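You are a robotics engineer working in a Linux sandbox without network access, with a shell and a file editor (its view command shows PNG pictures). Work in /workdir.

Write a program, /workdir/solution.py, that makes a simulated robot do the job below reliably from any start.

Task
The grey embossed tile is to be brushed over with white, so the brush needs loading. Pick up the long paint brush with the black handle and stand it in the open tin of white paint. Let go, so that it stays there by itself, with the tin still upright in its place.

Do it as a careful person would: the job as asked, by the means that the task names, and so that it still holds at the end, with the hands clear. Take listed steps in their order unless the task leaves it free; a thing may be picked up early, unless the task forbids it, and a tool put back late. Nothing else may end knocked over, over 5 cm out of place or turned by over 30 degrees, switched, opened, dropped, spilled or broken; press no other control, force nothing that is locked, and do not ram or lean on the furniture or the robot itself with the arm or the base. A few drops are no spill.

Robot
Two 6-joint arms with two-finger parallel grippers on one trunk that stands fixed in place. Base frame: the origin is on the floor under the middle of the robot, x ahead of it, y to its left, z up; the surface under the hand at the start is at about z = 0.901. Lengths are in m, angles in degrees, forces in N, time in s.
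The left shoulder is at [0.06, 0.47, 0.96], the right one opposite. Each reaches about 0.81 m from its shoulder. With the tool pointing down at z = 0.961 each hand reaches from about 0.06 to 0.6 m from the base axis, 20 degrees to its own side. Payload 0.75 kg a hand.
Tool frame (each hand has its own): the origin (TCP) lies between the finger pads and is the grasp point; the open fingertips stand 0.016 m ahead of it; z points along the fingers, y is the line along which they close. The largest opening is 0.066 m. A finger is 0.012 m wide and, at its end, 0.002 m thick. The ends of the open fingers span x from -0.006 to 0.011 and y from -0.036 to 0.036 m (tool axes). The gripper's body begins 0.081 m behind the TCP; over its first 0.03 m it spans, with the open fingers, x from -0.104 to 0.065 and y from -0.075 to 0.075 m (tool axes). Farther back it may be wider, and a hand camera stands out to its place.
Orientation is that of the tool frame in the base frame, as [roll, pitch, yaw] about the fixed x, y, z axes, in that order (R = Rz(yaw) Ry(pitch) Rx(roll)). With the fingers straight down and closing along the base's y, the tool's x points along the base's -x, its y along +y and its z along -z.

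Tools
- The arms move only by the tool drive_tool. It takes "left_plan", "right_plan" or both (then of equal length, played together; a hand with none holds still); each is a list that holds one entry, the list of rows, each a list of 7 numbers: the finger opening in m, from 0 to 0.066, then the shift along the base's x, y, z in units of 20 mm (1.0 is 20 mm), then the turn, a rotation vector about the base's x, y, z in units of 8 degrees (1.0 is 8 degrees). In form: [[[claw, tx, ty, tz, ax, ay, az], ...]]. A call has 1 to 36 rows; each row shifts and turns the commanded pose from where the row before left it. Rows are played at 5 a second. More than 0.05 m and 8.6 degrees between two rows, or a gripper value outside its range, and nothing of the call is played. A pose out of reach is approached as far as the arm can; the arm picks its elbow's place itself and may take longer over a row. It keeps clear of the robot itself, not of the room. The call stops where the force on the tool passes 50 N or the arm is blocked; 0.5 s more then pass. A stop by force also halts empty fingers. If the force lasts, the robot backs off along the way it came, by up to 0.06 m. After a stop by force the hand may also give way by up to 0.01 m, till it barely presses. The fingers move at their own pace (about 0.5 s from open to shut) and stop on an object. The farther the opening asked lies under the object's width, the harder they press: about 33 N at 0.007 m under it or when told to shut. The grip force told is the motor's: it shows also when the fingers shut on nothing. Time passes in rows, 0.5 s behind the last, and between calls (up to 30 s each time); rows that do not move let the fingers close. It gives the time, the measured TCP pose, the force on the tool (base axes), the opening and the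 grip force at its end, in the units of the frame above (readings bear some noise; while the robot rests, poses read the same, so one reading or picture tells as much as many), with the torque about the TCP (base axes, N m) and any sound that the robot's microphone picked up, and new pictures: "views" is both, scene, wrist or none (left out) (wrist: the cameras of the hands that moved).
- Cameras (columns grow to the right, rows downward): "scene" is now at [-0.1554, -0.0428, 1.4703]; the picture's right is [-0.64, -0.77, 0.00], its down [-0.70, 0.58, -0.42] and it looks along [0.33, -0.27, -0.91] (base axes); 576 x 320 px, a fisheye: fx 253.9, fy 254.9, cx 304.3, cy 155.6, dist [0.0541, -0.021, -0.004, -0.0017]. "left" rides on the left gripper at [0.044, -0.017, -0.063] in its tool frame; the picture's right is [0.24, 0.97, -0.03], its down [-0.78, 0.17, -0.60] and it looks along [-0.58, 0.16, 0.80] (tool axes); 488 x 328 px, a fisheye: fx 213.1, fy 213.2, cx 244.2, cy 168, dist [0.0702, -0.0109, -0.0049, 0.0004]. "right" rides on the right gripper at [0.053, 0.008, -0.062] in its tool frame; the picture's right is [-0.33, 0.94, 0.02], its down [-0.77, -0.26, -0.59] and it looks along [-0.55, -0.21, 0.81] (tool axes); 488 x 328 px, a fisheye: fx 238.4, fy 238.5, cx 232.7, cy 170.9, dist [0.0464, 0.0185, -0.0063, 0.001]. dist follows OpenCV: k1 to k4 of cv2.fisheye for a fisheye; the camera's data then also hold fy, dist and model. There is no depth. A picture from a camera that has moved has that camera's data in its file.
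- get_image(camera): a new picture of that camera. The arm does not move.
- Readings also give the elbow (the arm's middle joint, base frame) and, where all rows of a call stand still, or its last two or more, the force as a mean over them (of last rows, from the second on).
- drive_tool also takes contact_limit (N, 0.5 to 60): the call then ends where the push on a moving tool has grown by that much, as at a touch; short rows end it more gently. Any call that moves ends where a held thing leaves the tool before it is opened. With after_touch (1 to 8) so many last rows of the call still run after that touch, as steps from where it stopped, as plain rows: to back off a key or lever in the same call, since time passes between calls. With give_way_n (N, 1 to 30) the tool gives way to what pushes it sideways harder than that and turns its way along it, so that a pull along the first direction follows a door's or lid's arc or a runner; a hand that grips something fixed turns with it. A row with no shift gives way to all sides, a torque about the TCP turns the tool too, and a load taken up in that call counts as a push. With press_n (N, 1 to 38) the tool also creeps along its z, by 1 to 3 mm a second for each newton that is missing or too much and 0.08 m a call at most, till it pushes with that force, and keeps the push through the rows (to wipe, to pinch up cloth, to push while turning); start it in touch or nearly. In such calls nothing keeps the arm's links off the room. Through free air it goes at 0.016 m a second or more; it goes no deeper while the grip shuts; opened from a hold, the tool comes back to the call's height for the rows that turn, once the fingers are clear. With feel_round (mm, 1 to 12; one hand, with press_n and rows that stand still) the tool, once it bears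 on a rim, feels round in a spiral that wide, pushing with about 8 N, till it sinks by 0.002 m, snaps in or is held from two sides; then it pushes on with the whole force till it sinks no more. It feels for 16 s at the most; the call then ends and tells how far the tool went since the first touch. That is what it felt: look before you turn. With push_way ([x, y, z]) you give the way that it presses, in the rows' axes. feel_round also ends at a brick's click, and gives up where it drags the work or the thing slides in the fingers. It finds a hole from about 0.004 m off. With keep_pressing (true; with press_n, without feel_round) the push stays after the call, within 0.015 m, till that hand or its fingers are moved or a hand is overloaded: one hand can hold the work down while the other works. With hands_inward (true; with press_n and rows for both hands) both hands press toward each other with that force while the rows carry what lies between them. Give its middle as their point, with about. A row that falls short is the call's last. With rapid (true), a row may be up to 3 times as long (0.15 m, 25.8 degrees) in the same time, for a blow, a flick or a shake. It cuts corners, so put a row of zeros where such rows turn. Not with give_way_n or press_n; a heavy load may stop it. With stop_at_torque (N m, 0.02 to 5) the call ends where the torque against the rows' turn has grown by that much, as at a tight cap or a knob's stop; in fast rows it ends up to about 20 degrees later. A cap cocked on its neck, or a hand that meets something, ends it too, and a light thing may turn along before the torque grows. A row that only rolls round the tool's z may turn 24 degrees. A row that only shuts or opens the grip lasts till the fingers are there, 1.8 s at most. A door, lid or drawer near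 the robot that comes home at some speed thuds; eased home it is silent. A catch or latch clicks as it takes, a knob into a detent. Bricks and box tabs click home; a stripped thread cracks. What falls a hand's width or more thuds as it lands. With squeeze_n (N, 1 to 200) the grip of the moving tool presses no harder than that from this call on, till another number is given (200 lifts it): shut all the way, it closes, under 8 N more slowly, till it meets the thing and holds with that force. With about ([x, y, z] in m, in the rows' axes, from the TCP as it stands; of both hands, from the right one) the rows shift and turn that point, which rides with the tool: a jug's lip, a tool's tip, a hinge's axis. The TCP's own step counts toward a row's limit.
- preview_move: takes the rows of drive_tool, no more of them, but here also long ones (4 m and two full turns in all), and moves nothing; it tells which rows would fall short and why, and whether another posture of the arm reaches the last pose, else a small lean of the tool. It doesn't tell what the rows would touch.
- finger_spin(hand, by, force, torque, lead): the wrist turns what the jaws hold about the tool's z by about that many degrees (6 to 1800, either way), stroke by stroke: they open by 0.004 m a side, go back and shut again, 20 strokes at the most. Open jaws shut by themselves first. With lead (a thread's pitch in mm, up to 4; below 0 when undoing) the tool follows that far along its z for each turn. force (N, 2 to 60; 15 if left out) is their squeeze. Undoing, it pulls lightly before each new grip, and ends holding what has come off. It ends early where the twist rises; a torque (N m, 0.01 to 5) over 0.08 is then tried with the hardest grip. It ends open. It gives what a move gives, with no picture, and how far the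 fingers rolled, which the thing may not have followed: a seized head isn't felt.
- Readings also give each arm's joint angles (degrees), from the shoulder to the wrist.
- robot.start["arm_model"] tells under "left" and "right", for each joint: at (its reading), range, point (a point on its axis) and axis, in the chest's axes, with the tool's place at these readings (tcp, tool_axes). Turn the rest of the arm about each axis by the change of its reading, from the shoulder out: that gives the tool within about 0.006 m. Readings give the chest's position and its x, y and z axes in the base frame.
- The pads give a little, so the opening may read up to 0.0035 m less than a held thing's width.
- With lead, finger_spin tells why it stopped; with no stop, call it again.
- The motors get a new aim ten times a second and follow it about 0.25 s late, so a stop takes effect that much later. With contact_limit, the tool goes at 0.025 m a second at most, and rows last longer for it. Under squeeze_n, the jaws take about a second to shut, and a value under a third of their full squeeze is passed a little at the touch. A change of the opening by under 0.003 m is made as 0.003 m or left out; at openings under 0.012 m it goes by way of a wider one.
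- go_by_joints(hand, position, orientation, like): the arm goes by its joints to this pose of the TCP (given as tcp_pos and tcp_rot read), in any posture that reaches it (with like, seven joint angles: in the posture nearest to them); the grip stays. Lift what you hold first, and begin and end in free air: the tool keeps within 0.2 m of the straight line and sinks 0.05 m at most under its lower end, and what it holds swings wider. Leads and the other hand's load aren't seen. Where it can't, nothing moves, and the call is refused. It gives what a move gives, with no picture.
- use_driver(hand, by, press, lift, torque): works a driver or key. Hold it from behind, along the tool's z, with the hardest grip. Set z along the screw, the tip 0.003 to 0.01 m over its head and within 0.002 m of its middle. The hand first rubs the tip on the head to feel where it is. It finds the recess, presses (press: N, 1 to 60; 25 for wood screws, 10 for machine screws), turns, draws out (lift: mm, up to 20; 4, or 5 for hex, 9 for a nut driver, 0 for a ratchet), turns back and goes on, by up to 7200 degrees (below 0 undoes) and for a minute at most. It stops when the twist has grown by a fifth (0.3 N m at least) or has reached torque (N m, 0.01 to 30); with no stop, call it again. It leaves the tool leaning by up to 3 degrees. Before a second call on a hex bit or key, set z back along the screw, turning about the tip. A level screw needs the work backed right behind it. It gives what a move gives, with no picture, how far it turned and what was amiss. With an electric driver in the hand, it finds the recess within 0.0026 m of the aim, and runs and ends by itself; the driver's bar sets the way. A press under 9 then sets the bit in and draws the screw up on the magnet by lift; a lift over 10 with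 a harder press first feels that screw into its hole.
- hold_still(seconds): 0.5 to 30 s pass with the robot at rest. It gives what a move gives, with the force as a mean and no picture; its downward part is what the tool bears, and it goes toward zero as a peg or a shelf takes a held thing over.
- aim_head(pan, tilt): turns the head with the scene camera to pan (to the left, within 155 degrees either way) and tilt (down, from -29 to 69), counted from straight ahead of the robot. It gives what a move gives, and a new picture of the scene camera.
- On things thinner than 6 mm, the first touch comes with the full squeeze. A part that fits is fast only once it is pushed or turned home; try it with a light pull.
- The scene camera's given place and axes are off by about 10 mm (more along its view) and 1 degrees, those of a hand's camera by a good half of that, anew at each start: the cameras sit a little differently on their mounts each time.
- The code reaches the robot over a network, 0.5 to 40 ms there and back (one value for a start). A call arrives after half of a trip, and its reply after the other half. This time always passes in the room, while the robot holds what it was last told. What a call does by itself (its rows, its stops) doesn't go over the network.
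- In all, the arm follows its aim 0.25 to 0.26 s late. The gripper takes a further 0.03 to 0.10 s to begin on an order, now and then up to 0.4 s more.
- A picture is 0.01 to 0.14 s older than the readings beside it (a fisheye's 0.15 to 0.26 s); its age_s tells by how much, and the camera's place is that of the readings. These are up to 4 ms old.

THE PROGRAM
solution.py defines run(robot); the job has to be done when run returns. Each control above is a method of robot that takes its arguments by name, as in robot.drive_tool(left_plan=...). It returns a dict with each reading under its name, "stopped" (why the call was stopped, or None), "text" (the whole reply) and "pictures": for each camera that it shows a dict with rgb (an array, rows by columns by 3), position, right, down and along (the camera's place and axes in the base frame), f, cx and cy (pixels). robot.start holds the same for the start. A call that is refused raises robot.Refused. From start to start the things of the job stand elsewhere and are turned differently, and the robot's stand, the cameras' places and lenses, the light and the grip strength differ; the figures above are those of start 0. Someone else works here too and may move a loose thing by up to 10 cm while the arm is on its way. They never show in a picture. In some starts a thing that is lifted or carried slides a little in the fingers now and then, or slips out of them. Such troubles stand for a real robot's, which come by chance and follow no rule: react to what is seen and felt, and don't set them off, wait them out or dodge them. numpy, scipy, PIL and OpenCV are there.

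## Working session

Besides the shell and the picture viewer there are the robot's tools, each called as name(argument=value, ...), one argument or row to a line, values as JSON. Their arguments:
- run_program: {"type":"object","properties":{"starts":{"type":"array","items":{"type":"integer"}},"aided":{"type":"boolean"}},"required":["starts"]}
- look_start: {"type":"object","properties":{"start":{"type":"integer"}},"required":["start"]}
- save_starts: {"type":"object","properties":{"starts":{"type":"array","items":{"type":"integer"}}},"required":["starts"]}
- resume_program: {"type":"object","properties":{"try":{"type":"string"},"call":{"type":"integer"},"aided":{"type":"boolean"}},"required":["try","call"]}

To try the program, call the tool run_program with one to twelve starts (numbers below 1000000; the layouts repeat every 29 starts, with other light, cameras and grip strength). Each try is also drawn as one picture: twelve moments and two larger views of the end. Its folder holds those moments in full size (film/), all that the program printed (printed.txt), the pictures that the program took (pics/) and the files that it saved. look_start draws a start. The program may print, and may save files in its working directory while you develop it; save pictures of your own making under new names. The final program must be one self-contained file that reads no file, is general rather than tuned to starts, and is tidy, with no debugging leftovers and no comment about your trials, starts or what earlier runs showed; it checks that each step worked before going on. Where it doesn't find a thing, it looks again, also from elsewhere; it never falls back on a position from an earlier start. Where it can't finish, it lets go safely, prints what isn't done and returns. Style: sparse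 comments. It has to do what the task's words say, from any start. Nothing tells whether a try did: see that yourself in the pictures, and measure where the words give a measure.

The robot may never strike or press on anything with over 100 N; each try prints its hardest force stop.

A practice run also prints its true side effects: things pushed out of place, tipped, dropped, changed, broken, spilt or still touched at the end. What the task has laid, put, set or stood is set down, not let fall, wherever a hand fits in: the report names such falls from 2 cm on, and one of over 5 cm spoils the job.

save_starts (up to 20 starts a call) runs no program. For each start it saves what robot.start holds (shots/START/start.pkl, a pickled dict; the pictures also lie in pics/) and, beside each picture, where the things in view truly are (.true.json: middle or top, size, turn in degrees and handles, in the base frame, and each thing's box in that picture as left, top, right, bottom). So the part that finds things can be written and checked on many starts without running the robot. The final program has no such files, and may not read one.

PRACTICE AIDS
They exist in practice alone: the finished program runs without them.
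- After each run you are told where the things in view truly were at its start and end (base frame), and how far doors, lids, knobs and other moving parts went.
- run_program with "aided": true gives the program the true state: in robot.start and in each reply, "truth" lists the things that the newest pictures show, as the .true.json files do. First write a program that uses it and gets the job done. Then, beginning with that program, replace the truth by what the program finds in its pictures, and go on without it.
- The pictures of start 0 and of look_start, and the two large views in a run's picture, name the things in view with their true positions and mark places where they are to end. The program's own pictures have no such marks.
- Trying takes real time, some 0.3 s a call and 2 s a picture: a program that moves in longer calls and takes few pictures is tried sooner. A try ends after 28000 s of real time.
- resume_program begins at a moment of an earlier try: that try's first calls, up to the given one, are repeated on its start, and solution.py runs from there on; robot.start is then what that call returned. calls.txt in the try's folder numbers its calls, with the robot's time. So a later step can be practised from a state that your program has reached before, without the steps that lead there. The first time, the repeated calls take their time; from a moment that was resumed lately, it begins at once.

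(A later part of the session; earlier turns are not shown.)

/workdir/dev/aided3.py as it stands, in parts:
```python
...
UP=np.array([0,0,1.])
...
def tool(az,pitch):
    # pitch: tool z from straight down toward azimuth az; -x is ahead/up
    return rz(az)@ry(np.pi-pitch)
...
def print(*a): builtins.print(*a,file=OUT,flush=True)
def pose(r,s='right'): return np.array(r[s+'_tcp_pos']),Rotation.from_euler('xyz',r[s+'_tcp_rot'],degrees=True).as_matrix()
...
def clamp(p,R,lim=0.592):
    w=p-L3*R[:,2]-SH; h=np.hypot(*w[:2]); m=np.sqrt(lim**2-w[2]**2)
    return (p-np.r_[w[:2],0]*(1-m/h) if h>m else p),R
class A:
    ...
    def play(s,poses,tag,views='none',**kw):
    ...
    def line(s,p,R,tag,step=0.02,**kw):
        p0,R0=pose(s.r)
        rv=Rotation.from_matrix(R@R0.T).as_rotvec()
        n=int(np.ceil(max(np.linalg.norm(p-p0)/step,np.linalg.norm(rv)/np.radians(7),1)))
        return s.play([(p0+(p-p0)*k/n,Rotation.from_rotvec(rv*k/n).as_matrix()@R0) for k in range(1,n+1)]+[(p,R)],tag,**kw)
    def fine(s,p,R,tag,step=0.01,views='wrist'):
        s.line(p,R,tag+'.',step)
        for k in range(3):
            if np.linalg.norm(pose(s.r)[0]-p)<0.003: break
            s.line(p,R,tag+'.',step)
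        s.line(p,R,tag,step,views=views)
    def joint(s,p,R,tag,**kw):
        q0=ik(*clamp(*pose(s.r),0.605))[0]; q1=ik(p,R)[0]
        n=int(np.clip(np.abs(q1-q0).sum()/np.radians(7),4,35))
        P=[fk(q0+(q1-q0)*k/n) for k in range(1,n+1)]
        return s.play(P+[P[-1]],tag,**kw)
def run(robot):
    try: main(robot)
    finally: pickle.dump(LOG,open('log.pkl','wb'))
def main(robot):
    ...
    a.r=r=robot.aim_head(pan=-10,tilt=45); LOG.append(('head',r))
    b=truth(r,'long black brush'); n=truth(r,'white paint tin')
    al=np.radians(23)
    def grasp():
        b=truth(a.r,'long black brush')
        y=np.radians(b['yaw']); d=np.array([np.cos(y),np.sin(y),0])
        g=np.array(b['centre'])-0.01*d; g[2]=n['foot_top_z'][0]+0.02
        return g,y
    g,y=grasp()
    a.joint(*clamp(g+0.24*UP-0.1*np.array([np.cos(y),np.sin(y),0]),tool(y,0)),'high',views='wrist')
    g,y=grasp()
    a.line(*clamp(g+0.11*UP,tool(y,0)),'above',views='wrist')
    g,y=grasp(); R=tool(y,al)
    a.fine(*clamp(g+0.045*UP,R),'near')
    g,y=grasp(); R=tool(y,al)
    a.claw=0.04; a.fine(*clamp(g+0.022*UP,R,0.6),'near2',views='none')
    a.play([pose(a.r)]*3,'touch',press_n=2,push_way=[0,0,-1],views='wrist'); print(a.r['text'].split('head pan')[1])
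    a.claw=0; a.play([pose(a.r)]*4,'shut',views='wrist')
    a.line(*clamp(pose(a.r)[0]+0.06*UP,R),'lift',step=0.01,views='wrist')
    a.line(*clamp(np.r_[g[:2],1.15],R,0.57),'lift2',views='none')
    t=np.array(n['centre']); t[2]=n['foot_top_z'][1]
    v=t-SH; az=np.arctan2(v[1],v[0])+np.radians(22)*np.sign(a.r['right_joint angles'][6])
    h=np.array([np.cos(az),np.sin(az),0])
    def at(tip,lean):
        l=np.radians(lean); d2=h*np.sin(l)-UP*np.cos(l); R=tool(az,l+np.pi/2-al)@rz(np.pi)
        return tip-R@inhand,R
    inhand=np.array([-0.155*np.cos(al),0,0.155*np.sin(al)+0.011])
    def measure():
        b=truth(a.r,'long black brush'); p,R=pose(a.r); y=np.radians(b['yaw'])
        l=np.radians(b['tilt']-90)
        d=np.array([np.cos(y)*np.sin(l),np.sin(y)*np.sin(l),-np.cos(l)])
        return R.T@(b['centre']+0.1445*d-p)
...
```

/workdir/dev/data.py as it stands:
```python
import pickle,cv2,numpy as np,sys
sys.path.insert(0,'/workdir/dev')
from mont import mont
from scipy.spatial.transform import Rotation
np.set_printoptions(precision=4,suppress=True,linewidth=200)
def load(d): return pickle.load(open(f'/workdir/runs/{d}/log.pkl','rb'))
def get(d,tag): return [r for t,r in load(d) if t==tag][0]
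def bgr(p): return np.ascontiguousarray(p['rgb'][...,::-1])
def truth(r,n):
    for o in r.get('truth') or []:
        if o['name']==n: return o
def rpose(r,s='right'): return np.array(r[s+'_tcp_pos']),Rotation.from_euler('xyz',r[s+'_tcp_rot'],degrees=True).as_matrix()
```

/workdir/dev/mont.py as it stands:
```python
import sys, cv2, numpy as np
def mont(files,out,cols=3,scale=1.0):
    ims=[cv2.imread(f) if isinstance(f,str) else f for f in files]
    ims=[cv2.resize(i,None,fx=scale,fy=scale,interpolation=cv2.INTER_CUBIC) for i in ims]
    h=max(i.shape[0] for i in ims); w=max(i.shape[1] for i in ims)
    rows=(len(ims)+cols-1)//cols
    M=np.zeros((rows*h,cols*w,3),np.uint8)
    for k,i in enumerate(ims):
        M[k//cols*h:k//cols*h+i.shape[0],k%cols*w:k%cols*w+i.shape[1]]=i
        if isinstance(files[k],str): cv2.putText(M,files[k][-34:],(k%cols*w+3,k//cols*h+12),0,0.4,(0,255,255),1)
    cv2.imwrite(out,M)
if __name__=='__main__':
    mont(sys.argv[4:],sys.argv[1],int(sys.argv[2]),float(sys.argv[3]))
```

run_program(
  starts=[4,12,17,16,10,8],
  aided=true,
)

```text
start 4: the program ran to its end; ended at 34 s after 16 calls; force stops 0; side effects: none; picture: runs/006_start4/film.png
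truly, at the start (base frame, m): long black brush middle [0.307, -0.247, 0.899], turned 86.0 degrees; white paint tin middle [0.522, -0.067, 0.938], turned -92.0 degrees; two-tier stand middle [1.067, -0.249, 1.041], turned 58.0 degrees; pillar candle middle [0.554, 0.512, 0.953], turned -90.0 degrees; wooden plaque middle [0.594, 0.315, 0.9], turned -42.0 degrees
truly, at the end (base frame, m): long black brush middle [0.307, -0.247, 0.899], turned 86.0 degrees; white paint tin middle [0.522, -0.067, 0.938], turned -92.0 degrees; two-tier stand middle [1.067, -0.249, 1.041], turned 58.0 degrees; glue bottle middle [0.672, -0.152, 0.979], turned -127.0 degrees; pillar candle middle [0.554, 0.512, 0.953], turned -90.0 degrees; lid middle [0.823, -0.082, 1.017], turned -4.0 degrees; white paint lid middle [0.677, 0.067, 0.893], turned -92.0 degrees; wooden plaque middle [0.594, 0.315, 0.9], turned -42.0 degrees

start 12: the program ran to its end; ended at 38 s after 17 calls; force stops 0; side effects: none; picture: runs/006_start12/film.png
truly, at the start (base frame, m): long black brush middle [0.371, -0.225, 0.901], turned 132.0 degrees; white paint tin middle [0.558, 0.038, 0.94], turned -84.0 degrees; two-tier stand middle [1.129, -0.053, 1.043], turned -172.0 degrees; lid middle [0.547, -0.428, 1.083], turned 9.0 degrees; pillar candle middle [0.574, 0.614, 0.956], turned -31.0 degrees; wooden plaque middle [0.566, 0.389, 0.902], turned -113.0 degrees; furniture polish can middle [0.547, -0.428, 0.991], turned 9.0 degrees
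truly, at the end (base frame, m): long black brush middle [0.371, -0.225, 0.901], turned 132.0 degrees; white paint tin middle [0.558, 0.038, 0.94], turned -84.0 degrees; two-tier stand middle [1.129, -0.053, 1.043], turned -172.0 degrees; kitchen roll middle [0.73, 0.052, 1.008], turned -109.0 degrees; lid middle [0.547, -0.428, 1.083], turned 9.0 degrees; pillar candle middle [0.574, 0.614, 0.956], turned -31.0 degrees; wooden plaque middle [0.566, 0.389, 0.902], turned -113.0 degrees; furniture polish can middle [0.547, -0.428, 0.991], turned 9.0 degrees; lid middle [0.897, 0.034, 1.066], turned 178.0 degrees; embossed tin tile middle [0.765, -0.25, 0.904], turned -94.0 degrees

start 17: the program ran to its end; ended at 39 s after 18 calls; force stops 0; side effects: none; picture: runs/006_start17/film.png
truly, at the start (base frame, m): long black brush middle [0.431, -0.085, 0.905], turned 107.0 degrees; white paint tin middle [0.557, 0.019, 0.945], turned -85.0 degrees; two-tier stand middle [1.229, -0.105, 1.048], turned 72.0 degrees; lid middle [0.676, -0.061, 1.07], turned 69.0 degrees
truly, at the end (base frame, m): long black brush middle [0.431, -0.085, 0.905], turned 107.0 degrees; white paint tin middle [0.557, 0.019, 0.945], turned -85.0 degrees; two-tier stand middle [1.229, -0.105, 1.048], turned 72.0 degrees; lid middle [0.676, -0.061, 1.07], turned 69.0 degrees; spray can middle [0.676, -0.061, 0.987], turned 69.0 degrees; pillar candle middle [0.531, 0.644, 0.953], turned -31.0 degrees; kitchen roll middle [0.78, 0.054, 1.013], turned 63.0 degrees; white paint lid middle [0.695, 0.17, 0.899], turned -85.0 degrees

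start 16: the program ran to its end; ended at 39 s after 17 calls; force stops 0; side effects: none; picture: runs/006_start16/film.png
truly, at the start (base frame, m): long black brush middle [0.486, -0.117, 0.899], turned 112.0 degrees; white paint tin middle [0.667, 0.087, 0.938], turned -97.0 degrees; two-tier stand middle [1.299, -0.068, 1.041], turned 27.0 degrees; lid middle [0.535, -0.438, 1.064], turned 42.0 degrees; spray can middle [0.535, -0.438, 0.98], turned 42.0 degrees
truly, at the end (base frame, m): long black brush middle [0.486, -0.117, 0.899], turned 112.0 degrees; white paint tin middle [0.667, 0.087, 0.938], turned -97.0 degrees; two-tier stand middle [1.299, -0.068, 1.041], turned 27.0 degrees; lid middle [0.883, 0.085, 1.017], turned -114.0 degrees; stoneware jar middle [0.883, 0.085, 0.952], turned -114.0 degrees; white paint lid middle [0.833, 0.208, 0.893], turned -97.0 degrees

start 10: the program ran to its end; ended at 37 s after 14 calls; force stops 0; side effects: brush was dragged, not carried; picture: runs/006_start10/film.png
truly, at the start (base frame, m): long black brush middle [0.449, -0.051, 0.898], turned 134.0 degrees; white paint tin middle [0.576, 0.028, 0.937], turned -85.0 degrees; two-tier stand middle [1.193, 0.039, 1.04], turned 64.0 degrees; glue stick middle [0.611, 0.243, 0.939], turned 51.0 degrees
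truly, at the end (base frame, m): long black brush middle [0.517, -0.011, 0.898], turned 136.0 degrees; white paint tin middle [0.576, 0.028, 0.937], turned -85.0 degrees; two-tier stand middle [1.193, 0.039, 1.04], turned 64.0 degrees; pillar candle middle [0.532, 0.616, 0.954], turned -131.0 degrees; glue stick middle [0.611, 0.243, 0.939], turned 51.0 degrees; white paint lid middle [0.712, 0.181, 0.892], turned -85.0 degrees

start 8: the program ran to its end; ended at 39 s after 16 calls; force stops 0; side effects: brush was dragged, not carried; picture: runs/006_start8/film.png
truly, at the start (base frame, m): long black brush middle [0.442, -0.145, 0.903], turned -106.0 degrees; white paint tin middle [0.588, 0.015, 0.943], turned -85.0 degrees; two-tier stand middle [1.254, -0.162, 1.046], turned -89.0 degrees; pillar candle middle [0.588, 0.55, 0.955], turned -54.0 degrees
truly, at the end (base frame, m): long black brush middle [0.399, -0.101, 0.903], turned -103.0 degrees; white paint tin middle [0.588, 0.015, 0.943], turned -85.0 degrees; two-tier stand middle [1.254, -0.162, 1.046], turned -89.0 degrees; glue bottle middle [0.759, -0.022, 0.983], turned 179.0 degrees; pillar candle middle [0.588, 0.55, 0.955], turned -54.0 degrees; embossed tin tile middle [0.765, -0.293, 0.907], turned -29.0 degrees; glue stick middle [0.619, 0.216, 0.944], turned 78.0 degrees
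```

```bash
cd /workdir; cat > dev/sumA.py <<'E'
import sys,glob,os; sys.path.insert(0,'dev')
from data import *
for d in sorted(glob.glob(f'runs/{sys.argv[1]}_*')):
    d=os.path.basename(d);L=load(d); z0=truth(L[0][1],'white paint tin')['foot_top_z'][0]
    D=dict(L)
    print(d,' '.join(f"{t}:{(D[t]['right_tcp_pos'][2]-z0)*1000:.1f}/{D[t]['right_ft_force']}" for t in('near2','touch','shut')),'drift',(rpose(D['touch'])[0]-rpose(D['near2'])[0])[:2], round(D['touch']['time']-D['near2']['time'],1))
    print('     ',' '.join(f"{t}:{r['right_gripper_width']*1000:.1f}/{(truth(r,'long black brush') or {}).get('tilt')}" for t,r in L if t in('shut','lift','lift2','carry','hover','in0','in2','in4','in6')), [(t,r['stopped'][:70]) for t,r in L if r['stopped']])
E
python3 dev/sumA.py 006; grep -A3 '^touch' runs/006_start4/out.txt
```

```text
006_start10 near2:42.2/[-24.8, -17.9, -3.1] touch:37.1/[7.7, 6.5, 4.9] shut:36.1/[6.9, 5.6, 4.9] drift [ 0.     -0.0001] 1.2
      shut:0.0/3 lift:0.0/3 lift2:0.0/3 carry:0.0/3 hover:0.0/3 []
006_start12 near2:40.6/[3.8, 0.9, 5.8] touch:38.5/[3.2, 1.1, 5.4] shut:37.6/[-3.2, -1.8, 3.1] drift [-0.0006 -0.0001] 1.1
      shut:0.0/3 lift:0.0/3 lift2:0.0/3 carry:0.0/3 hover:0.0/3 []
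006_start16 near2:43.7/[-5.8, -3.2, -5.8] touch:44.6/[12.0, 6.7, 2.7] shut:44.6/[11.3, 6.8, 2.7] drift [0.0014 0.0008] 1.2
      shut:0.0/3 lift:0.0/3 lift2:0.0/3 carry:0.0/3 hover:0.0/3 []
006_start17 near2:40.1/[-9.0, -5.9, -0.1] touch:37.4/[-1.7, 0.1, 4.9] shut:37.0/[-0.4, -0.8, 3.8] drift [-0.0002 -0.0002] 1.1
      shut:0.0/3 lift:0.0/3 lift2:0.0/3 carry:0.0/3 hover:0.0/3 []
006_start4 near2:42.0/[0.5, -1.2, 7.0] touch:39.9/[1.4, -0.6, 7.8] shut:38.9/[0.7, -2.1, 6.4] drift [0.0008 0.0009] 1.1
      shut:0.0/3 lift:0.0/3 lift2:0.0/3 carry:0.0/3 hover:0.0/3 []
006_start8 near2:42.2/[7.2, 8.8, 4.9] touch:35.8/[8.7, 10.9, 3.6] shut:35.7/[9.2, 10.2, 5.3] drift [ 0.0012 -0.001 ] 1.1
      shut:0.0/0 lift:0.0/3 lift2:0.0/3 carry:0.0/3 hover:0.0/3 []
touch 3 t 18.6 z 0.9309 err [ 0.8  0.9 -2.1] [ 0.1 -0.2  0. ] F [1.4, -0.6, 7.8] w 0.0401 0.0 [29.4, -8.0, 0.0, 128.2, 25.8, 49.4, -71.8] 
    brush [0.307, -0.247, 0.899] 86.0 3 [0.89, 0.907] in tool [0.0049 0.0002 0.0327] tin [0.522, -0.067, 0.938]
, tilt: [-10.0, 45.0]
shut 4 t 20.2 z 0.9299 err [-0.3  0.  -1. ] [-0.1  0.2  0.1] F [0.7, -2.1, 6.4] w 0.0 25.7 [29.4, -7.8, 0.0, 128.2, 25.8, 49.4, -71.8] 
```

```bash
cd /workdir; cat > dev/moves.py <<'E'
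import sys,glob,os; sys.path.insert(0,'dev')
from data import *
for pre in sys.argv[1:]:
  for d in sorted(glob.glob(f'runs/{pre}_*')):
    d=os.path.basename(d);L=load(d); last=None
    for t,r in L:
        b=truth(r,'long black brush')
        if not b: continue
        c=np.array(b['centre'])
        if last is not None and np.linalg.norm(c-last[0])>0.02:
            print(d,'between',last[1],last[2]['time'],(rpose(last[2])[0]-last[0]).round(3),'and',t,r['time'],(rpose(r)[0]-last[0]).round(3),'by',c-last[0],b['yaw']-last[3])
        last=(c,t,r,b['yaw'])
        if t=='shut': break
E
python3 dev/moves.py 004 005 006
python3 - <<'E'
s=open('dev/aided3.py').read()
old=s[s.index("    a.claw=0.04;"):s.index("    a.claw=0; a.play")]
new='''    for k in range(3):
        a.claw=0.04; a.fine(*clamp(g+0.022*UP,R,0.6),'near2',views='none')
        a.play([pose(a.r)]*18,'touch',press_n=2,push_way=[0,0,-1],views='wrist'); print(a.r['text'].split('head pan')[1])
        g2,y=grasp()
        if np.linalg.norm(g2-g)<0.01: break
        a.line(pose(a.r)[0]+0.06*UP,R,'again'); g=g2; R=tool(y,al)
'''
s=s.replace(old,new)
open('solution.py','w').write(s); open('dev/aided3.py','w').write(s)
E
```

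```text
004_start5 between above 10.8 [ 0.003 -0.006  0.12 ] and near. 13.1 [-0.    -0.012  0.053] by [-0.04  -0.067  0.   ] 0.0
005_start1 between above 11.5 [ 0.01  -0.025  0.126] and near. 13.6 [ 0.005 -0.022  0.057] by [-0.025 -0.096  0.   ] 1.0
005_start12 between above 13.3 [ 0.015 -0.018  0.115] and near. 15.4 [ 0.015 -0.017  0.067] by [ 0.045 -0.037  0.   ] 0.0
005_start12 between near. 15.4 [-0.03   0.02   0.067] and near. 16.6 [-0.031  0.018  0.054] by [ 0.022 -0.018  0.   ] 0.0
005_start16 between above 13.5 [-0.005 -0.032  0.122] and near. 15.6 [ 0.01  -0.022  0.043] by [ 0.01  -0.052  0.   ] 0.0
006_start10 between above 13.8 [-0.023 -0.038  0.12 ] and near. 16.1 [-0.001 -0.012  0.056] by [0.068 0.04  0.   ] 2.0
006_start8 between above 14.3 [0.002 0.011 0.126] and near. 16.4 [-0.008 -0.004  0.055] by [-0.038  0.049  0.   ] 1.0
```

run_program(
  starts=[4,12,17,16,10,8],
  aided=true,
)

```text
start 4: the program ran to its end; ended at 38 s after 16 calls; force stops 0; side effects: brush was dragged, not carried; picture: runs/007_start4/film.png
truly, at the start (base frame, m): long black brush middle [0.307, -0.247, 0.899], turned 86.0 degrees; white paint tin middle [0.522, -0.067, 0.938], turned -92.0 degrees; two-tier stand middle [1.067, -0.249, 1.041], turned 58.0 degrees; pillar candle middle [0.554, 0.512, 0.953], turned -90.0 degrees; wooden plaque middle [0.594, 0.315, 0.9], turned -42.0 degrees
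truly, at the end (base frame, m): long black brush middle [0.289, -0.306, 0.899], turned 85.0 degrees; white paint tin middle [0.522, -0.067, 0.938], turned -92.0 degrees; two-tier stand middle [1.067, -0.249, 1.041], turned 58.0 degrees; glue bottle middle [0.672, -0.152, 0.979], turned -127.0 degrees; pillar candle middle [0.554, 0.512, 0.953], turned -90.0 degrees; lid middle [0.823, -0.082, 1.017], turned -4.0 degrees; white paint lid middle [0.677, 0.067, 0.893], turned -92.0 degrees; wooden plaque middle [0.594, 0.315, 0.9], turned -42.0 degrees

start 12: the program ran to its end; ended at 41 s after 16 calls; force stops 0; side effects: none; picture: runs/007_start12/film.png
truly, at the start (base frame, m): long black brush middle [0.371, -0.225, 0.901], turned 132.0 degrees; white paint tin middle [0.558, 0.038, 0.94], turned -84.0 degrees; two-tier stand middle [1.129, -0.053, 1.043], turned -172.0 degrees; lid middle [0.547, -0.428, 1.083], turned 9.0 degrees; pillar candle middle [0.574, 0.614, 0.956], turned -31.0 degrees; wooden plaque middle [0.566, 0.389, 0.902], turned -113.0 degrees; furniture polish can middle [0.547, -0.428, 0.991], turned 9.0 degrees
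truly, at the end (base frame, m): long black brush middle [0.371, -0.225, 0.901], turned 132.0 degrees; white paint tin middle [0.558, 0.038, 0.94], turned -84.0 degrees; two-tier stand middle [1.129, -0.053, 1.043], turned -172.0 degrees; kitchen roll middle [0.73, 0.052, 1.008], turned -109.0 degrees; lid middle [0.547, -0.428, 1.083], turned 9.0 degrees; pillar candle middle [0.574, 0.614, 0.956], turned -31.0 degrees; wooden plaque middle [0.566, 0.389, 0.902], turned -113.0 degrees; lid middle [0.897, 0.034, 1.066], turned 178.0 degrees; furniture polish can middle [0.547, -0.428, 0.991], turned 9.0 degrees; embossed tin tile middle [0.765, -0.25, 0.904], turned -94.0 degrees

start 17: the program ran to its end; ended at 72 s after 37 calls; force stops 0; side effects: none; picture: runs/007_start17/film.png
truly, at the start (base frame, m): long black brush middle [0.431, -0.085, 0.905], turned 107.0 degrees; white paint tin middle [0.557, 0.019, 0.945], turned -85.0 degrees; two-tier stand middle [1.229, -0.105, 1.048], turned 72.0 degrees; lid middle [0.676, -0.061, 1.07], turned 69.0 degrees
truly, at the end (base frame, m): long black brush middle [0.51, -0.002, 1.019], turned 24.0 degrees; white paint tin middle [0.556, 0.018, 0.945], turned -85.0 degrees; two-tier stand middle [1.229, -0.105, 1.048], turned 72.0 degrees; lid middle [0.676, -0.061, 1.07], turned 69.0 degrees; pillar candle middle [0.531, 0.644, 0.953], turned -31.0 degrees; spray can middle [0.676, -0.061, 0.987], turned 69.0 degrees

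start 16: the program ran to its end; ended at 44 s after 18 calls; force stops 0; side effects: none; picture: runs/007_start16/film.png
truly, at the start (base frame, m): long black brush middle [0.486, -0.117, 0.899], turned 112.0 degrees; white paint tin middle [0.667, 0.087, 0.938], turned -97.0 degrees; two-tier stand middle [1.299, -0.068, 1.041], turned 27.0 degrees; lid middle [0.535, -0.438, 1.064], turned 42.0 degrees; spray can middle [0.535, -0.438, 0.98], turned 42.0 degrees
truly, at the end (base frame, m): long black brush middle [0.509, -0.099, 0.899], turned 110.0 degrees; white paint tin middle [0.667, 0.087, 0.938], turned -97.0 degrees; two-tier stand middle [1.299, -0.068, 1.041], turned 27.0 degrees; lid middle [0.883, 0.085, 1.017], turned -114.0 degrees; stoneware jar middle [0.883, 0.085, 0.952], turned -114.0 degrees; white paint lid middle [0.833, 0.208, 0.893], turned -97.0 degrees; embossed tin tile middle [0.786, -0.237, 0.902], turned -35.0 degrees

start 10: the program ran to its end; ended at 67 s after 31 calls; force stops 0; side effects: none; picture: runs/007_start10/film.png
truly, at the start (base frame, m): long black brush middle [0.449, -0.051, 0.898], turned 134.0 degrees; white paint tin middle [0.576, 0.028, 0.937], turned -85.0 degrees; two-tier stand middle [1.193, 0.039, 1.04], turned 64.0 degrees; glue stick middle [0.611, 0.243, 0.939], turned 51.0 degrees
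truly, at the end (base frame, m): long black brush middle [0.528, 0.005, 1.013], turned 24.0 degrees; white paint tin middle [0.575, 0.028, 0.937], turned -85.0 degrees; two-tier stand middle [1.193, 0.039, 1.04], turned 64.0 degrees; pillar candle middle [0.532, 0.616, 0.954], turned -131.0 degrees

start 8: the program ran to its end; ended at 40 s after 15 calls; force stops 0; side effects: none; picture: runs/007_start8/film.png
truly, at the start (base frame, m): long black brush middle [0.442, -0.145, 0.903], turned -106.0 degrees; white paint tin middle [0.588, 0.015, 0.943], turned -85.0 degrees; two-tier stand middle [1.254, -0.162, 1.046], turned -89.0 degrees; pillar candle middle [0.588, 0.55, 0.955], turned -54.0 degrees
truly, at the end (base frame, m): long black brush middle [0.418, -0.149, 0.903], turned -100.0 degrees; white paint tin middle [0.588, 0.015, 0.943], turned -85.0 degrees; two-tier stand middle [1.254, -0.162, 1.046], turned -89.0 degrees; glue bottle middle [0.759, -0.022, 0.983], turned 179.0 degrees; pillar candle middle [0.588, 0.55, 0.955], turned -54.0 degrees; embossed tin tile middle [0.765, -0.293, 0.907], turned -29.0 degrees; glue stick middle [0.619, 0.216, 0.944], turned 78.0 degrees
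```

```bash
cd /workdir; python3 dev/sumA.py 007; python3 dev/moves.py 007
```

```text
007_start10 near2:38.3/[11.2, 8.7, 5.1] touch:22.3/[-2.9, -3.1, 3.4] shut:22.3/[5.3, 2.3, 4.3] drift [-0.0011 -0.0001] 4.1
      shut:13.4/3 lift:13.4/1 lift2:13.4/4 carry:13.4/109 hover:13.4/112 in0:13.4/111 in2:13.4/111 in4:13.4/110 []
007_start12 near2:40.5/[-0.1, -1.7, 3.0] touch:30.6/[2.8, 0.4, 6.8] shut:30.4/[2.6, 0.7, 7.2] drift [0.0007 0.    ] 4.1
      shut:0.0/3 lift:0.0/3 lift2:0.0/3 carry:0.0/3 hover:0.0/3 []
007_start16 near2:40.1/[9.1, 5.7, 5.2] touch:22.0/[7.3, 3.8, 9.0] shut:21.7/[16.0, 9.1, 9.7] drift [ 0.     -0.0001] 4.2
      shut:13.6/6 lift:0.0/3 lift2:0.0/3 carry:0.0/3 hover:0.0/3 [('lift', 'stopped in row 8 (right hand): the held thing left the tool; the comma')]
007_start17 near2:40.4/[-17.4, -14.1, -3.1] touch:25.1/[4.8, 2.3, 6.9] shut:24.9/[-0.5, -1.4, 4.9] drift [0.0022 0.0023] 4.1
      shut:13.6/3 lift:13.3/1 lift2:13.3/3 carry:13.3/108 hover:13.3/113 in0:13.3/113 in2:13.3/112 in4:13.3/112 []
007_start4 near2:43.4/[-4.3, -1.6, -1.6] touch:37.2/[-0.1, -0.6, 8.3] shut:36.3/[-0.3, -1.5, 5.0] drift [0.0022 0.0007] 4.1
      shut:0.0/3 lift:0.0/3 lift2:0.0/3 carry:0.0/3 hover:0.0/3 []
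007_start8 near2:41.6/[-22.7, -22.2, -5.2] touch:21.5/[22.4, 21.9, 12.0] shut:21.4/[20.6, 17.8, 10.3] drift [ 0.0033 -0.003 ] 4.2
      shut:13.3/6 lift:13.3/8 lift2:0.0/3 carry:0.0/3 hover:0.0/3 [('lift2', 'stopped in row 4 (right hand): the held thing left the tool; the comma')]
007_start16 between above 13.4 [-0.015 -0.023  0.121] and near. 15.5 [ 0.006 -0.008  0.05 ] by [0.043 0.032 0.   ] -1.0
007_start4 between above 10.4 [ 0.001 -0.01   0.123] and near. 12.5 [-0.002 -0.009  0.047] by [-0.018 -0.059  0.   ] -1.0
```

```bash
cd /workdir; python3 - <<'E'
s=open('dev/aided3.py').read()
touch='''
def touch(a):
    fs=[]; stuck=0; z0=pose(a.r)[0][2]; tr=[]
    for k in range(25):
        p,R=pose(a.r)
        a.line(p-0.003*UP,R,'down',step=0.005)
        went=p[2]-pose(a.r)[0][2]; f=a.r['right_ft_force'][2]; tr.append((round(went*1000,1),f))
        stuck=stuck+0.003-went if went<0.0012 else 0
        base=np.median(fs) if len(fs)>1 else 8
        if f>base+9 or (len(fs)>1 and stuck>0.007 and f>base+2): break
        if went>=0.0012: fs.append(f)
    print('TOUCH',*[f'{w}/{f}' for w,f in tr])
    p,R=pose(a.r)
    a.line(p+max(stuck-0.001,0.001)*UP,R,'touch')
'''
s=s.replace("def run(robot):",touch+"def run(robot):")
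s=s[:s.index("    g,y=grasp()\n")]+'''    g,y=grasp()
    a.joint(*clamp(g+0.12*UP,tool(y,0)),'high')
    a.line(*clamp(g+0.05*UP,tool(y,0)),'above')
    a.play([pose(a.r)]*5,'x',views='wrist')
    for deg in (23,0,23,12,23,0):
        g,y=grasp(); R=tool(y,np.radians(deg)); a.claw=0.044
        a.fine(*clamp(g+0.025*UP,R,0.6),'near2',views='none')
        touch(a); z=a.r['right_tcp_pos'][2]-g[2]+0.02; f0=a.r['right_ft_force']
        a.claw=0; a.play([pose(a.r)]*4,'shut'); w=a.r['right_gripper_width']; f=a.r['right_ft_force']; p=pose(a.r)[0]
        a.line(*clamp(p+0.12*UP,R),'lift',step=0.015); st=a.r['stopped']
        a.play([pose(a.r)]*15,'hold',views='wrist')
        print('RESULT',deg,round(z*1000,1),f0,f,w,a.r['right_gripper_width'],truth(a.r,'long black brush')['tilt'],st,a.r['stopped'])
        a.fine(*clamp(p+0.008*UP,R),'put',views='none')
        a.claw=0.05; a.play([pose(a.r)]*3,'open')
        a.line(*clamp(p+0.06*UP,R),'up',views='wrist')
'''
open('solution.py','w').write(s); open('dev/aided4.py','w').write(s)
E
```

```text
(no output)
```

run_program(
  starts=[4,12,17,16,3,19],
  aided=true,
)

```text
start 4: the program ran to its end; ended at 200 s after 155 calls; force stops 1, the hardest at 64 N; side effects: none; picture: runs/008_start4/film.png
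truly, at the start (base frame, m): long black brush middle [0.307, -0.247, 0.899], turned 86.0 degrees; white paint tin middle [0.522, -0.067, 0.938], turned -92.0 degrees; two-tier stand middle [1.067, -0.249, 1.041], turned 58.0 degrees; pillar candle middle [0.554, 0.512, 0.953], turned -90.0 degrees; wooden plaque middle [0.594, 0.315, 0.9], turned -42.0 degrees
truly, at the end (base frame, m): long black brush middle [0.345, -0.265, 0.899], turned 89.0 degrees; white paint tin middle [0.522, -0.067, 0.938], turned -92.0 degrees; two-tier stand middle [1.067, -0.249, 1.041], turned 58.0 degrees; glue bottle middle [0.672, -0.152, 0.979], turned -127.0 degrees; pillar candle middle [0.554, 0.512, 0.953], turned -90.0 degrees; embossed tin tile middle [0.686, -0.382, 0.902], turned -74.0 degrees; wooden plaque middle [0.594, 0.315, 0.9], turned -42.0 degrees

start 12: the program ran to its end; ended at 214 s after 168 calls; force stops 0; side effects: none; picture: runs/008_start12/film.png
truly, at the start (base frame, m): long black brush middle [0.371, -0.225, 0.901], turned 132.0 degrees; white paint tin middle [0.558, 0.038, 0.94], turned -84.0 degrees; two-tier stand middle [1.129, -0.053, 1.043], turned -172.0 degrees; lid middle [0.547, -0.428, 1.083], turned 9.0 degrees; pillar candle middle [0.574, 0.614, 0.956], turned -31.0 degrees; wooden plaque middle [0.566, 0.389, 0.902], turned -113.0 degrees; furniture polish can middle [0.547, -0.428, 0.991], turned 9.0 degrees
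truly, at the end (base frame, m): long black brush middle [0.348, -0.233, 0.901], turned 71.0 degrees; white paint tin middle [0.558, 0.038, 0.94], turned -84.0 degrees; two-tier stand middle [1.129, -0.053, 1.043], turned -172.0 degrees; furniture polish can middle [0.547, -0.428, 0.991], turned 9.0 degrees; lid middle [0.547, -0.428, 1.083], turned 9.0 degrees; pillar candle middle [0.574, 0.614, 0.956], turned -31.0 degrees; wooden plaque middle [0.566, 0.389, 0.902], turned -113.0 degrees; embossed tin tile middle [0.765, -0.25, 0.904], turned -94.0 degrees

start 17: the program ran to its end; ended at 206 s after 156 calls; force stops 0; side effects: none; picture: runs/008_start17/film.png
truly, at the start (base frame, m): long black brush middle [0.431, -0.085, 0.905], turned 107.0 degrees; white paint tin middle [0.557, 0.019, 0.945], turned -85.0 degrees; two-tier stand middle [1.229, -0.105, 1.048], turned 72.0 degrees; lid middle [0.676, -0.061, 1.07], turned 69.0 degrees
truly, at the end (base frame, m): long black brush middle [0.478, -0.093, 0.905], turned 125.0 degrees; white paint tin middle [0.557, 0.019, 0.945], turned -85.0 degrees; two-tier stand middle [1.229, -0.105, 1.048], turned 72.0 degrees; spray can middle [0.676, -0.061, 0.987], turned 69.0 degrees; lid middle [0.676, -0.061, 1.07], turned 69.0 degrees; embossed tin tile middle [0.754, -0.288, 0.909], turned -96.0 degrees; kitchen roll middle [0.78, 0.054, 1.013], turned 63.0 degrees; white paint lid middle [0.695, 0.17, 0.899], turned -85.0 degrees; pillar candle middle [0.531, 0.644, 0.953], turned -31.0 degrees

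start 16: the program ran to its end; ended at 202 s after 144 calls; force stops 0; side effects: none; picture: runs/008_start16/film.png
truly, at the start (base frame, m): long black brush middle [0.486, -0.117, 0.899], turned 112.0 degrees; white paint tin middle [0.667, 0.087, 0.938], turned -97.0 degrees; two-tier stand middle [1.299, -0.068, 1.041], turned 27.0 degrees; lid middle [0.535, -0.438, 1.064], turned 42.0 degrees; spray can middle [0.535, -0.438, 0.98], turned 42.0 degrees
truly, at the end (base frame, m): long black brush middle [0.443, -0.081, 0.899], turned 91.0 degrees; white paint tin middle [0.667, 0.087, 0.938], turned -97.0 degrees; two-tier stand middle [1.299, -0.068, 1.041], turned 27.0 degrees; spray can middle [0.535, -0.438, 0.98], turned 42.0 degrees; lid middle [0.535, -0.438, 1.064], turned 42.0 degrees; embossed tin tile middle [0.786, -0.237, 0.902], turned -35.0 degrees

start 3: the program ran to its end; ended at 194 s after 148 calls; force stops 0; side effects: none; picture: runs/008_start3/film.png
truly, at the start (base frame, m): long black brush middle [0.374, -0.322, 0.909], turned 65.0 degrees; white paint tin middle [0.579, -0.026, 0.948], turned -89.0 degrees; two-tier stand middle [1.168, -0.202, 1.051], turned 177.0 degrees; pillar candle middle [0.589, 0.515, 0.957], turned -84.0 degrees; lid middle [0.498, -0.548, 1.027], turned -14.0 degrees; stoneware jar middle [0.498, -0.548, 0.962], turned -14.0 degrees
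truly, at the end (base frame, m): long black brush middle [0.379, -0.362, 0.909], turned 58.0 degrees; white paint tin middle [0.579, -0.026, 0.948], turned -89.0 degrees; two-tier stand middle [1.168, -0.202, 1.051], turned 177.0 degrees; stoneware jar middle [0.498, -0.548, 0.962], turned -14.0 degrees; lid middle [0.498, -0.548, 1.027], turned -14.0 degrees; pillar candle middle [0.589, 0.515, 0.957], turned -84.0 degrees; embossed tin tile middle [0.76, -0.334, 0.912], turned -69.0 degrees; spray can middle [0.726, -0.101, 0.991], turned -35.0 degrees

start 19: the program ran to its end; ended at 203 s after 159 calls; force stops 0; side effects: none; picture: runs/008_start19/film.png
truly, at the start (base frame, m): long black brush middle [0.379, -0.193, 0.904], turned -56.0 degrees; white paint tin middle [0.587, -0.047, 0.944], turned -94.0 degrees; two-tier stand middle [1.229, -0.272, 1.047], turned -143.0 degrees; pillar candle middle [0.628, 0.55, 0.961], turned -85.0 degrees
truly, at the end (base frame, m): long black brush middle [0.304, -0.2, 0.904], turned 8.0 degrees; white paint tin middle [0.587, -0.047, 0.944], turned -94.0 degrees; two-tier stand middle [1.229, -0.272, 1.047], turned -143.0 degrees; pillar candle middle [0.628, 0.55, 0.961], turned -85.0 degrees
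```

```bash
cd /workdir; for d in runs/008_*; do echo $d; grep -h 'RESULT' $d/out.txt | cut -c1-150;  grep -h 'TOUCH' $d/out.txt | head -2; done
```

```text
runs/008_start12
RESULT 23 9.9 [3.8, -1.9, 10.7] [3.4, 1.5, 5.5] 0.0133 0.0133 3 None None
RESULT 0 14.5 [-1.0, -1.3, 12.4] [7.3, 4.0, 14.8] 0.0129 0.0 3 stopped in row 7 (right hand): the held thing left the tool; the commanded pose is now 
RESULT 23 9.9 [-2.2, -3.4, 8.8] [-2.7, -2.2, 6.2] 0.0133 0.0 3 stopped in row 6 (right hand): the held thing left the tool; the commanded pose is now 
RESULT 12 14.6 [3.5, -0.1, 17.3] [1.2, -1.3, 8.7] 0.0129 0.0129 14 None None
RESULT 23 12.5 [1.9, -2.3, 14.1] [3.0, 0.9, 7.4] 0.0133 0.0 3 stopped in row 7 (right hand): the held thing left the tool; the commanded pose is now t
RESULT 0 15.3 [0.6, 2.3, 13.3] [4.2, 3.2, 8.7] 0.0129 0.0126 1 None None
TOUCH 0.6/5.8 2.4/6.1 3.3/5.7 2.6/6.2 2.1/6.3 3.4/6.4 3.4/5.6 3.6/7.2 3.1/6.0 2.9/5.8 2.1/6.1 3.5/6.1 0.6/11.5 0.2/16.5
TOUCH 1.9/0.8 2.0/0.8 0.8/1.7 1.4/3.4 1.0/3.1 2.5/4.0 0.8/5.4 2.4/6.0 1.4/6.3 2.0/6.8 3.0/6.5 2.8/5.9 3.4/6.4 2.8/6.2 1.3/10.9 0.2/17.4
runs/008_start16
RESULT 23 24.7 [-11.8, -6.2, -4.3] [7.4, 3.7, 1.7] 0.0099 0.0097 28 None None
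RESULT 0 20.2 [-12.9, -13.3, -4.9] [11.2, 12.3, 2.6] 0.0131 0.0131 3 None None
RESULT 23 22.6 [-6.2, -7.9, 7.8] [2.2, 0.5, 6.3] 0.0138 0.0 177 stopped in row 9 (right hand): the held thing left the tool; the commanded pose is now
RESULT 12 33.5 [-21.4, -18.7, -4.8] [3.5, 3.1, 3.6] 0.0 0.0 177 None None
RESULT 23 22.6 [9.6, 4.8, 10.9] [2.9, 2.9, 6.8] 0.0133 0.0 177 stopped in row 6 (right hand): the held thing left the tool; the commanded pose is now 
RESULT 0 18.6 [-2.1, -2.8, -5.2] [-7.1, -6.2, -1.3] 0.0133 0.0133 175 None None
TOUCH 1.8/1.7 3.9/0.6 2.7/1.7 3.9/0.2 0.2/-0.6 0.1/0.2 3.1/2.1 2.5/1.4 3.0/0.9 1.8/0.9 1.8/2.8 0.0/7.0 -0.1/8.0 0.0/10.7
TOUCH 5.8/5.6 5.2/5.4 0.8/5.6 4.6/4.8 9.0/-0.6 0.5/7.6 -0.1/9.4 0.0/11.5
runs/008_start17
RESULT 23 33.2 [-7.3, -3.3, -5.3] [-0.1, -0.4, -4.0] 0.0 0.0 3 None None
RESULT 0 15.7 [10.1, 8.8, 14.5] [2.4, 2.1, 10.2] 0.0133 0.0133 4 None None
RESULT 23 20.0 [5.6, 3.6, 9.3] [8.3, 5.4, 7.6] 0.0136 0.0136 7 None None
RESULT 12 18.3 [1.4, 0.3, 12.9] [4.8, 4.9, 12.0] 0.0136 0.0136 3 None None
RESULT 23 20.4 [8.6, 4.9, 11.6] [-4.2, -4.1, 5.4] 0.0136 0.0 3 stopped in row 9 (right hand): the held thing left the tool; the commanded pose is now 
RESULT 0 15.7 [11.6, 10.5, 12.6] [16.2, 14.4, 15.7] 0.0133 0.0133 1 None None
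TOUCH 0.0/0.1 2.5/2.1 1.9/1.7 2.2/2.3 1.6/2.6 0.9/2.5 0.4/-1.2 0.8/3.8 0.4/4.5
TOUCH 1.0/6.7 2.4/6.8 2.5/8.0 5.0/6.9 1.3/6.3 2.3/6.8 4.1/6.4 2.4/7.8 2.3/6.9 1.9/6.6 4.0/7.8 0.1/16.3
runs/008_start19
RESULT 23 18.5 [2.1, 5.2, 11.3] [2.1, 6.1, 12.3] 0.013 0.0 3 stopped in row 10 (right hand): the held thing left the tool; the commanded pose is now t
RESULT 0 16.5 [-8.9, -7.3, 10.7] [-6.3, -6.7, 9.0] 0.013 0.0 3 stopped in row 6 (right hand): the held thing left the tool; the commanded pose is now 
RESULT 23 17.8 [-2.4, -0.2, 11.1] [0.1, 1.1, 8.0] 0.0133 0.0133 1 None None
RESULT 12 17.3 [-4.7, -3.0, 7.5] [-4.5, -4.6, 2.3] 0.0133 0.0133 4 None None
RESULT 23 17.5 [-5.2, -1.1, 12.6] [-0.5, -4.3, 8.5] 0.0133 0.0 3 stopped in row 7 (right hand): the held thing left the tool; the commanded pose is no
RESULT 0 16.5 [-4.9, -5.9, 10.4] [-4.7, -6.3, 7.5] 0.0133 0.0133 2 None None
TOUCH 0.0/0.4 0.5/4.1 3.1/5.5 1.8/6.7 2.9/6.2 3.0/7.1 2.4/6.3 3.4/7.0 3.6/6.1 2.6/6.5 3.0/7.3 0.0/13.2 0.1/19.0
TOUCH 2.3/5.9 3.7/6.6 3.5/5.7 1.7/6.5 3.6/6.7 2.4/6.7 3.1/6.2 3.4/6.0 3.1/3.7 2.1/8.0 -0.1/13.6 0.1/21.7
runs/008_start3
RESULT 23 20.4 [3.3, -1.8, 15.5] [-10.9, -1.9, 13.0] 0.0135 0.0133 3 None None
RESULT 0 17.1 [-0.8, 0.0, 11.8] [-2.1, 2.7, 19.3] 0.0135 0.0133 5 None None
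RESULT 23 19.9 [-1.6, -3.4, 12.0] [-1.3, -0.7, 13.5] 0.0135 0.0133 3 None None
RESULT 12 18.6 [0.0, -1.9, 13.8] [-5.1, 1.2, 17.6] 0.0135 0.0133 2 None None
RESULT 23 19.7 [-0.8, -3.0, 12.5] [-3.3, -0.4, 11.6] 0.0133 0.0133 3 None None
RESULT 0 17.1 [-0.8, 0.0, 11.9] [-4.8, 5.7, 14.4] 0.0133 0.0133 3 None None
TOUCH 0.2/0.6 1.6/4.0 0.9/4.2 1.4/5.5 1.3/7.0 2.5/7.2 3.1/6.5 3.3/7.1 3.3/7.4 1.8/6.9 3.2/6.6 3.1/7.5 0.1/20.1
TOUCH -0.2/4.9 2.3/2.5 3.1/6.4 2.1/7.0 3.4/7.0 3.2/7.5 2.3/6.4 3.1/6.4 3.2/6.1 2.9/6.6 2.4/9.7 0.1/19.6
runs/008_start4
RESULT 23 19.1 [0.2, -2.7, 14.3] [1.4, 0.0, 11.5] 0.0136 0.0136 3 None None
RESULT 0 16.7 [-2.0, -1.1, 12.5] [1.3, 0.1, 8.2] 0.0133 0.0 3 stopped in row 8 (right hand): the held thing left the tool; the commanded pose is now t
RESULT 23 18.8 [-0.4, -3.2, 10.0] [2.5, 0.8, 7.0] 0.0136 0.0136 3 None None
RESULT 12 18.2 [1.6, -0.3, 15.2] [0.9, 0.1, 9.2] 0.0136 0.0133 13 None None
RESULT 23 18.5 [-0.6, -4.9, 18.7] [-1.4, -2.3, 16.2] 0.0136 0.0136 7 None None
RESULT 0 16.5 [2.8, 0.9, 13.7] [-1.0, 0.2, 13.5] 0.0136 0.0133 9 None None
TOUCH -0.3/1.3 -0.4/5.1 1.9/5.5 1.1/6.5 2.6/7.2 3.3/7.6 3.7/7.6 2.7/7.9 2.6/8.4 2.6/8.0 3.3/7.7 2.2/7.5 0.5/17.6
TOUCH 2.1/6.3 3.7/7.8 2.8/7.3 2.9/6.7 3.2/6.8 2.7/7.2 3.1/6.4 2.7/7.7 3.5/7.5 2.7/7.8 0.3/15.9 0.1/21.8
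```

```bash
cd /workdir; grep -v brush runs/008_start4/out.txt | grep -B3 -A1 'stopped in' | grep -v RESULT | cut -c1-200 | tail -8
cat > dev/vis.py <<'E'
import numpy as np, cv2
class View:
    def __init__(s,pic):
        s.pos=np.array(pic['position'],float); s.axes=np.array([pic['right'],pic['down'],pic['along']],float)
        s.f=np.array([pic['f'],pic.get('fy',pic['f'])]); s.c=np.array([pic['cx'],pic['cy']]); s.k=np.array(pic['dist']); s.rgb=pic['rgb']
    def project(s,P):
        c=(P-s.pos)@s.axes.T; r=np.hypot(c[...,0],c[...,1])+1e-9; t=np.arctan2(r,c[...,2]); t2=t*t; k=s.k
        return c[...,:2]*(t*(1+t2*(k[0]+t2*(k[1]+t2*(k[2]+t2*k[3]))))/r)[...,None]*s.f+s.c
E
cat > /tmp/a.py <<'E'
import sys,json; sys.path.insert(0,'dev')
from data import *; from vis import *
ims=[]
for i in range(27):
    s=pickle.load(open(f'shots/{i}/start.pkl','rb')); d={o['name']:o for o in json.load(open(f'shots/{i}/pics/000_scene.true.json'))['things']}
    v=View(s['pictures']['scene']); u=v.project(np.array(d['white paint tin']['centre']))
    ims.append(cv2.getRectSubPix(bgr(s['pictures']['scene']),(52,60),tuple(u)))
mont(ims,'/tmp/m1.png',9,4)
ims=[]
for d,t in (('004_start5','above'),('004_start2','above'),('005_start3','high'),('005_start9','high'),('005_start27','high')):
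    r=get(d,t); b=truth(r,'long black brush'); v=View(r['pictures']['right']); y=np.radians(b['yaw'])
    e=np.array([np.cos(y),np.sin(y),0]); n=np.array([-e[1],e[0],0])
    a,l=np.meshgrid(np.arange(-0.19,0.19,0.0002),np.arange(-0.04,0.04,0.0004))
    U=v.project(b['centre']-a[...,None]*e+l[...,None]*n).astype(np.float32)
    ims.append(cv2.remap(bgr(r['pictures']['right']),U[...,0],U[...,1],cv2.INTER_CUBIC))
mont(ims,'/tmp/m2.png',1,1)
E
python3 /tmp/a.py
```

```text
hold 15 t 67.2 z 0.9872 err [0. 0. 0.] [0. 0. 0.] F [-3.2, -3.2, -1.3] w 0.0 25.6 [40.6, -2.9, 0.0, 107.5, 0.0, 77.9, -45.5] 
put. 9 t 69.5 z 0.9215 err [0.7 0.5 5.9] [ 0.5 -0.5  0.2] F [0.2, 0.8, 9.0] w 0.0 24.8 [40.4, 0.2, 0.0, 117.3, -0.1, 61.8, -45.9] 
--
put. 2 t 71.4 z 0.9207 err [2.  0.5 5.1] [ 0.5 -0.8 -0.1] F [-0.9, -2.3, 24.1] w 0.0 25.3 [40.3, 0.2, 0.0, 117.5, -0.2, 61.3, -45.5] 
put. 2 t 72.3 z 0.9196 err [-0.8  1.   4. ] [ 0.4 -0.3 -0. ] F [-6.8, -5.9, 29.0] w 0.0 25.0 [40.5, 0.3, 0.0, 117.5, 0.1, 61.7, -45.5] 
put 2 t 73.2 z 0.9195 err [-0.5  1.2  3.9] [ 0.5 -0.4 -0. ] F [-7.1, -5.4, 39.1] w 0.0 25.3 [40.5, 0.3, 0.0, 117.6, 0.0, 61.5, -45.5] 
open 3 t 74.0 z 0.9212 err [-4.3  3.   1.7] [ 0.3  0.6 -0.1] F [-4.3, -2.2, -5.2] w 0.0343 0.1 [41.0, 0.1, 0.0, 117.5, 0.8, 62.1, -45.2] stopped in row 1 (right hand):
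up 4 t 75.3 z 0.9567 err [  2.   -2.4 -10.9] [-0.9  1.  -0.1] F [0.2, 0.9, -9.9] w 0.0507 0.0 [39.9, -1.4, 0.0, 111.9, -0.2, 70.9, -46.0] 
```

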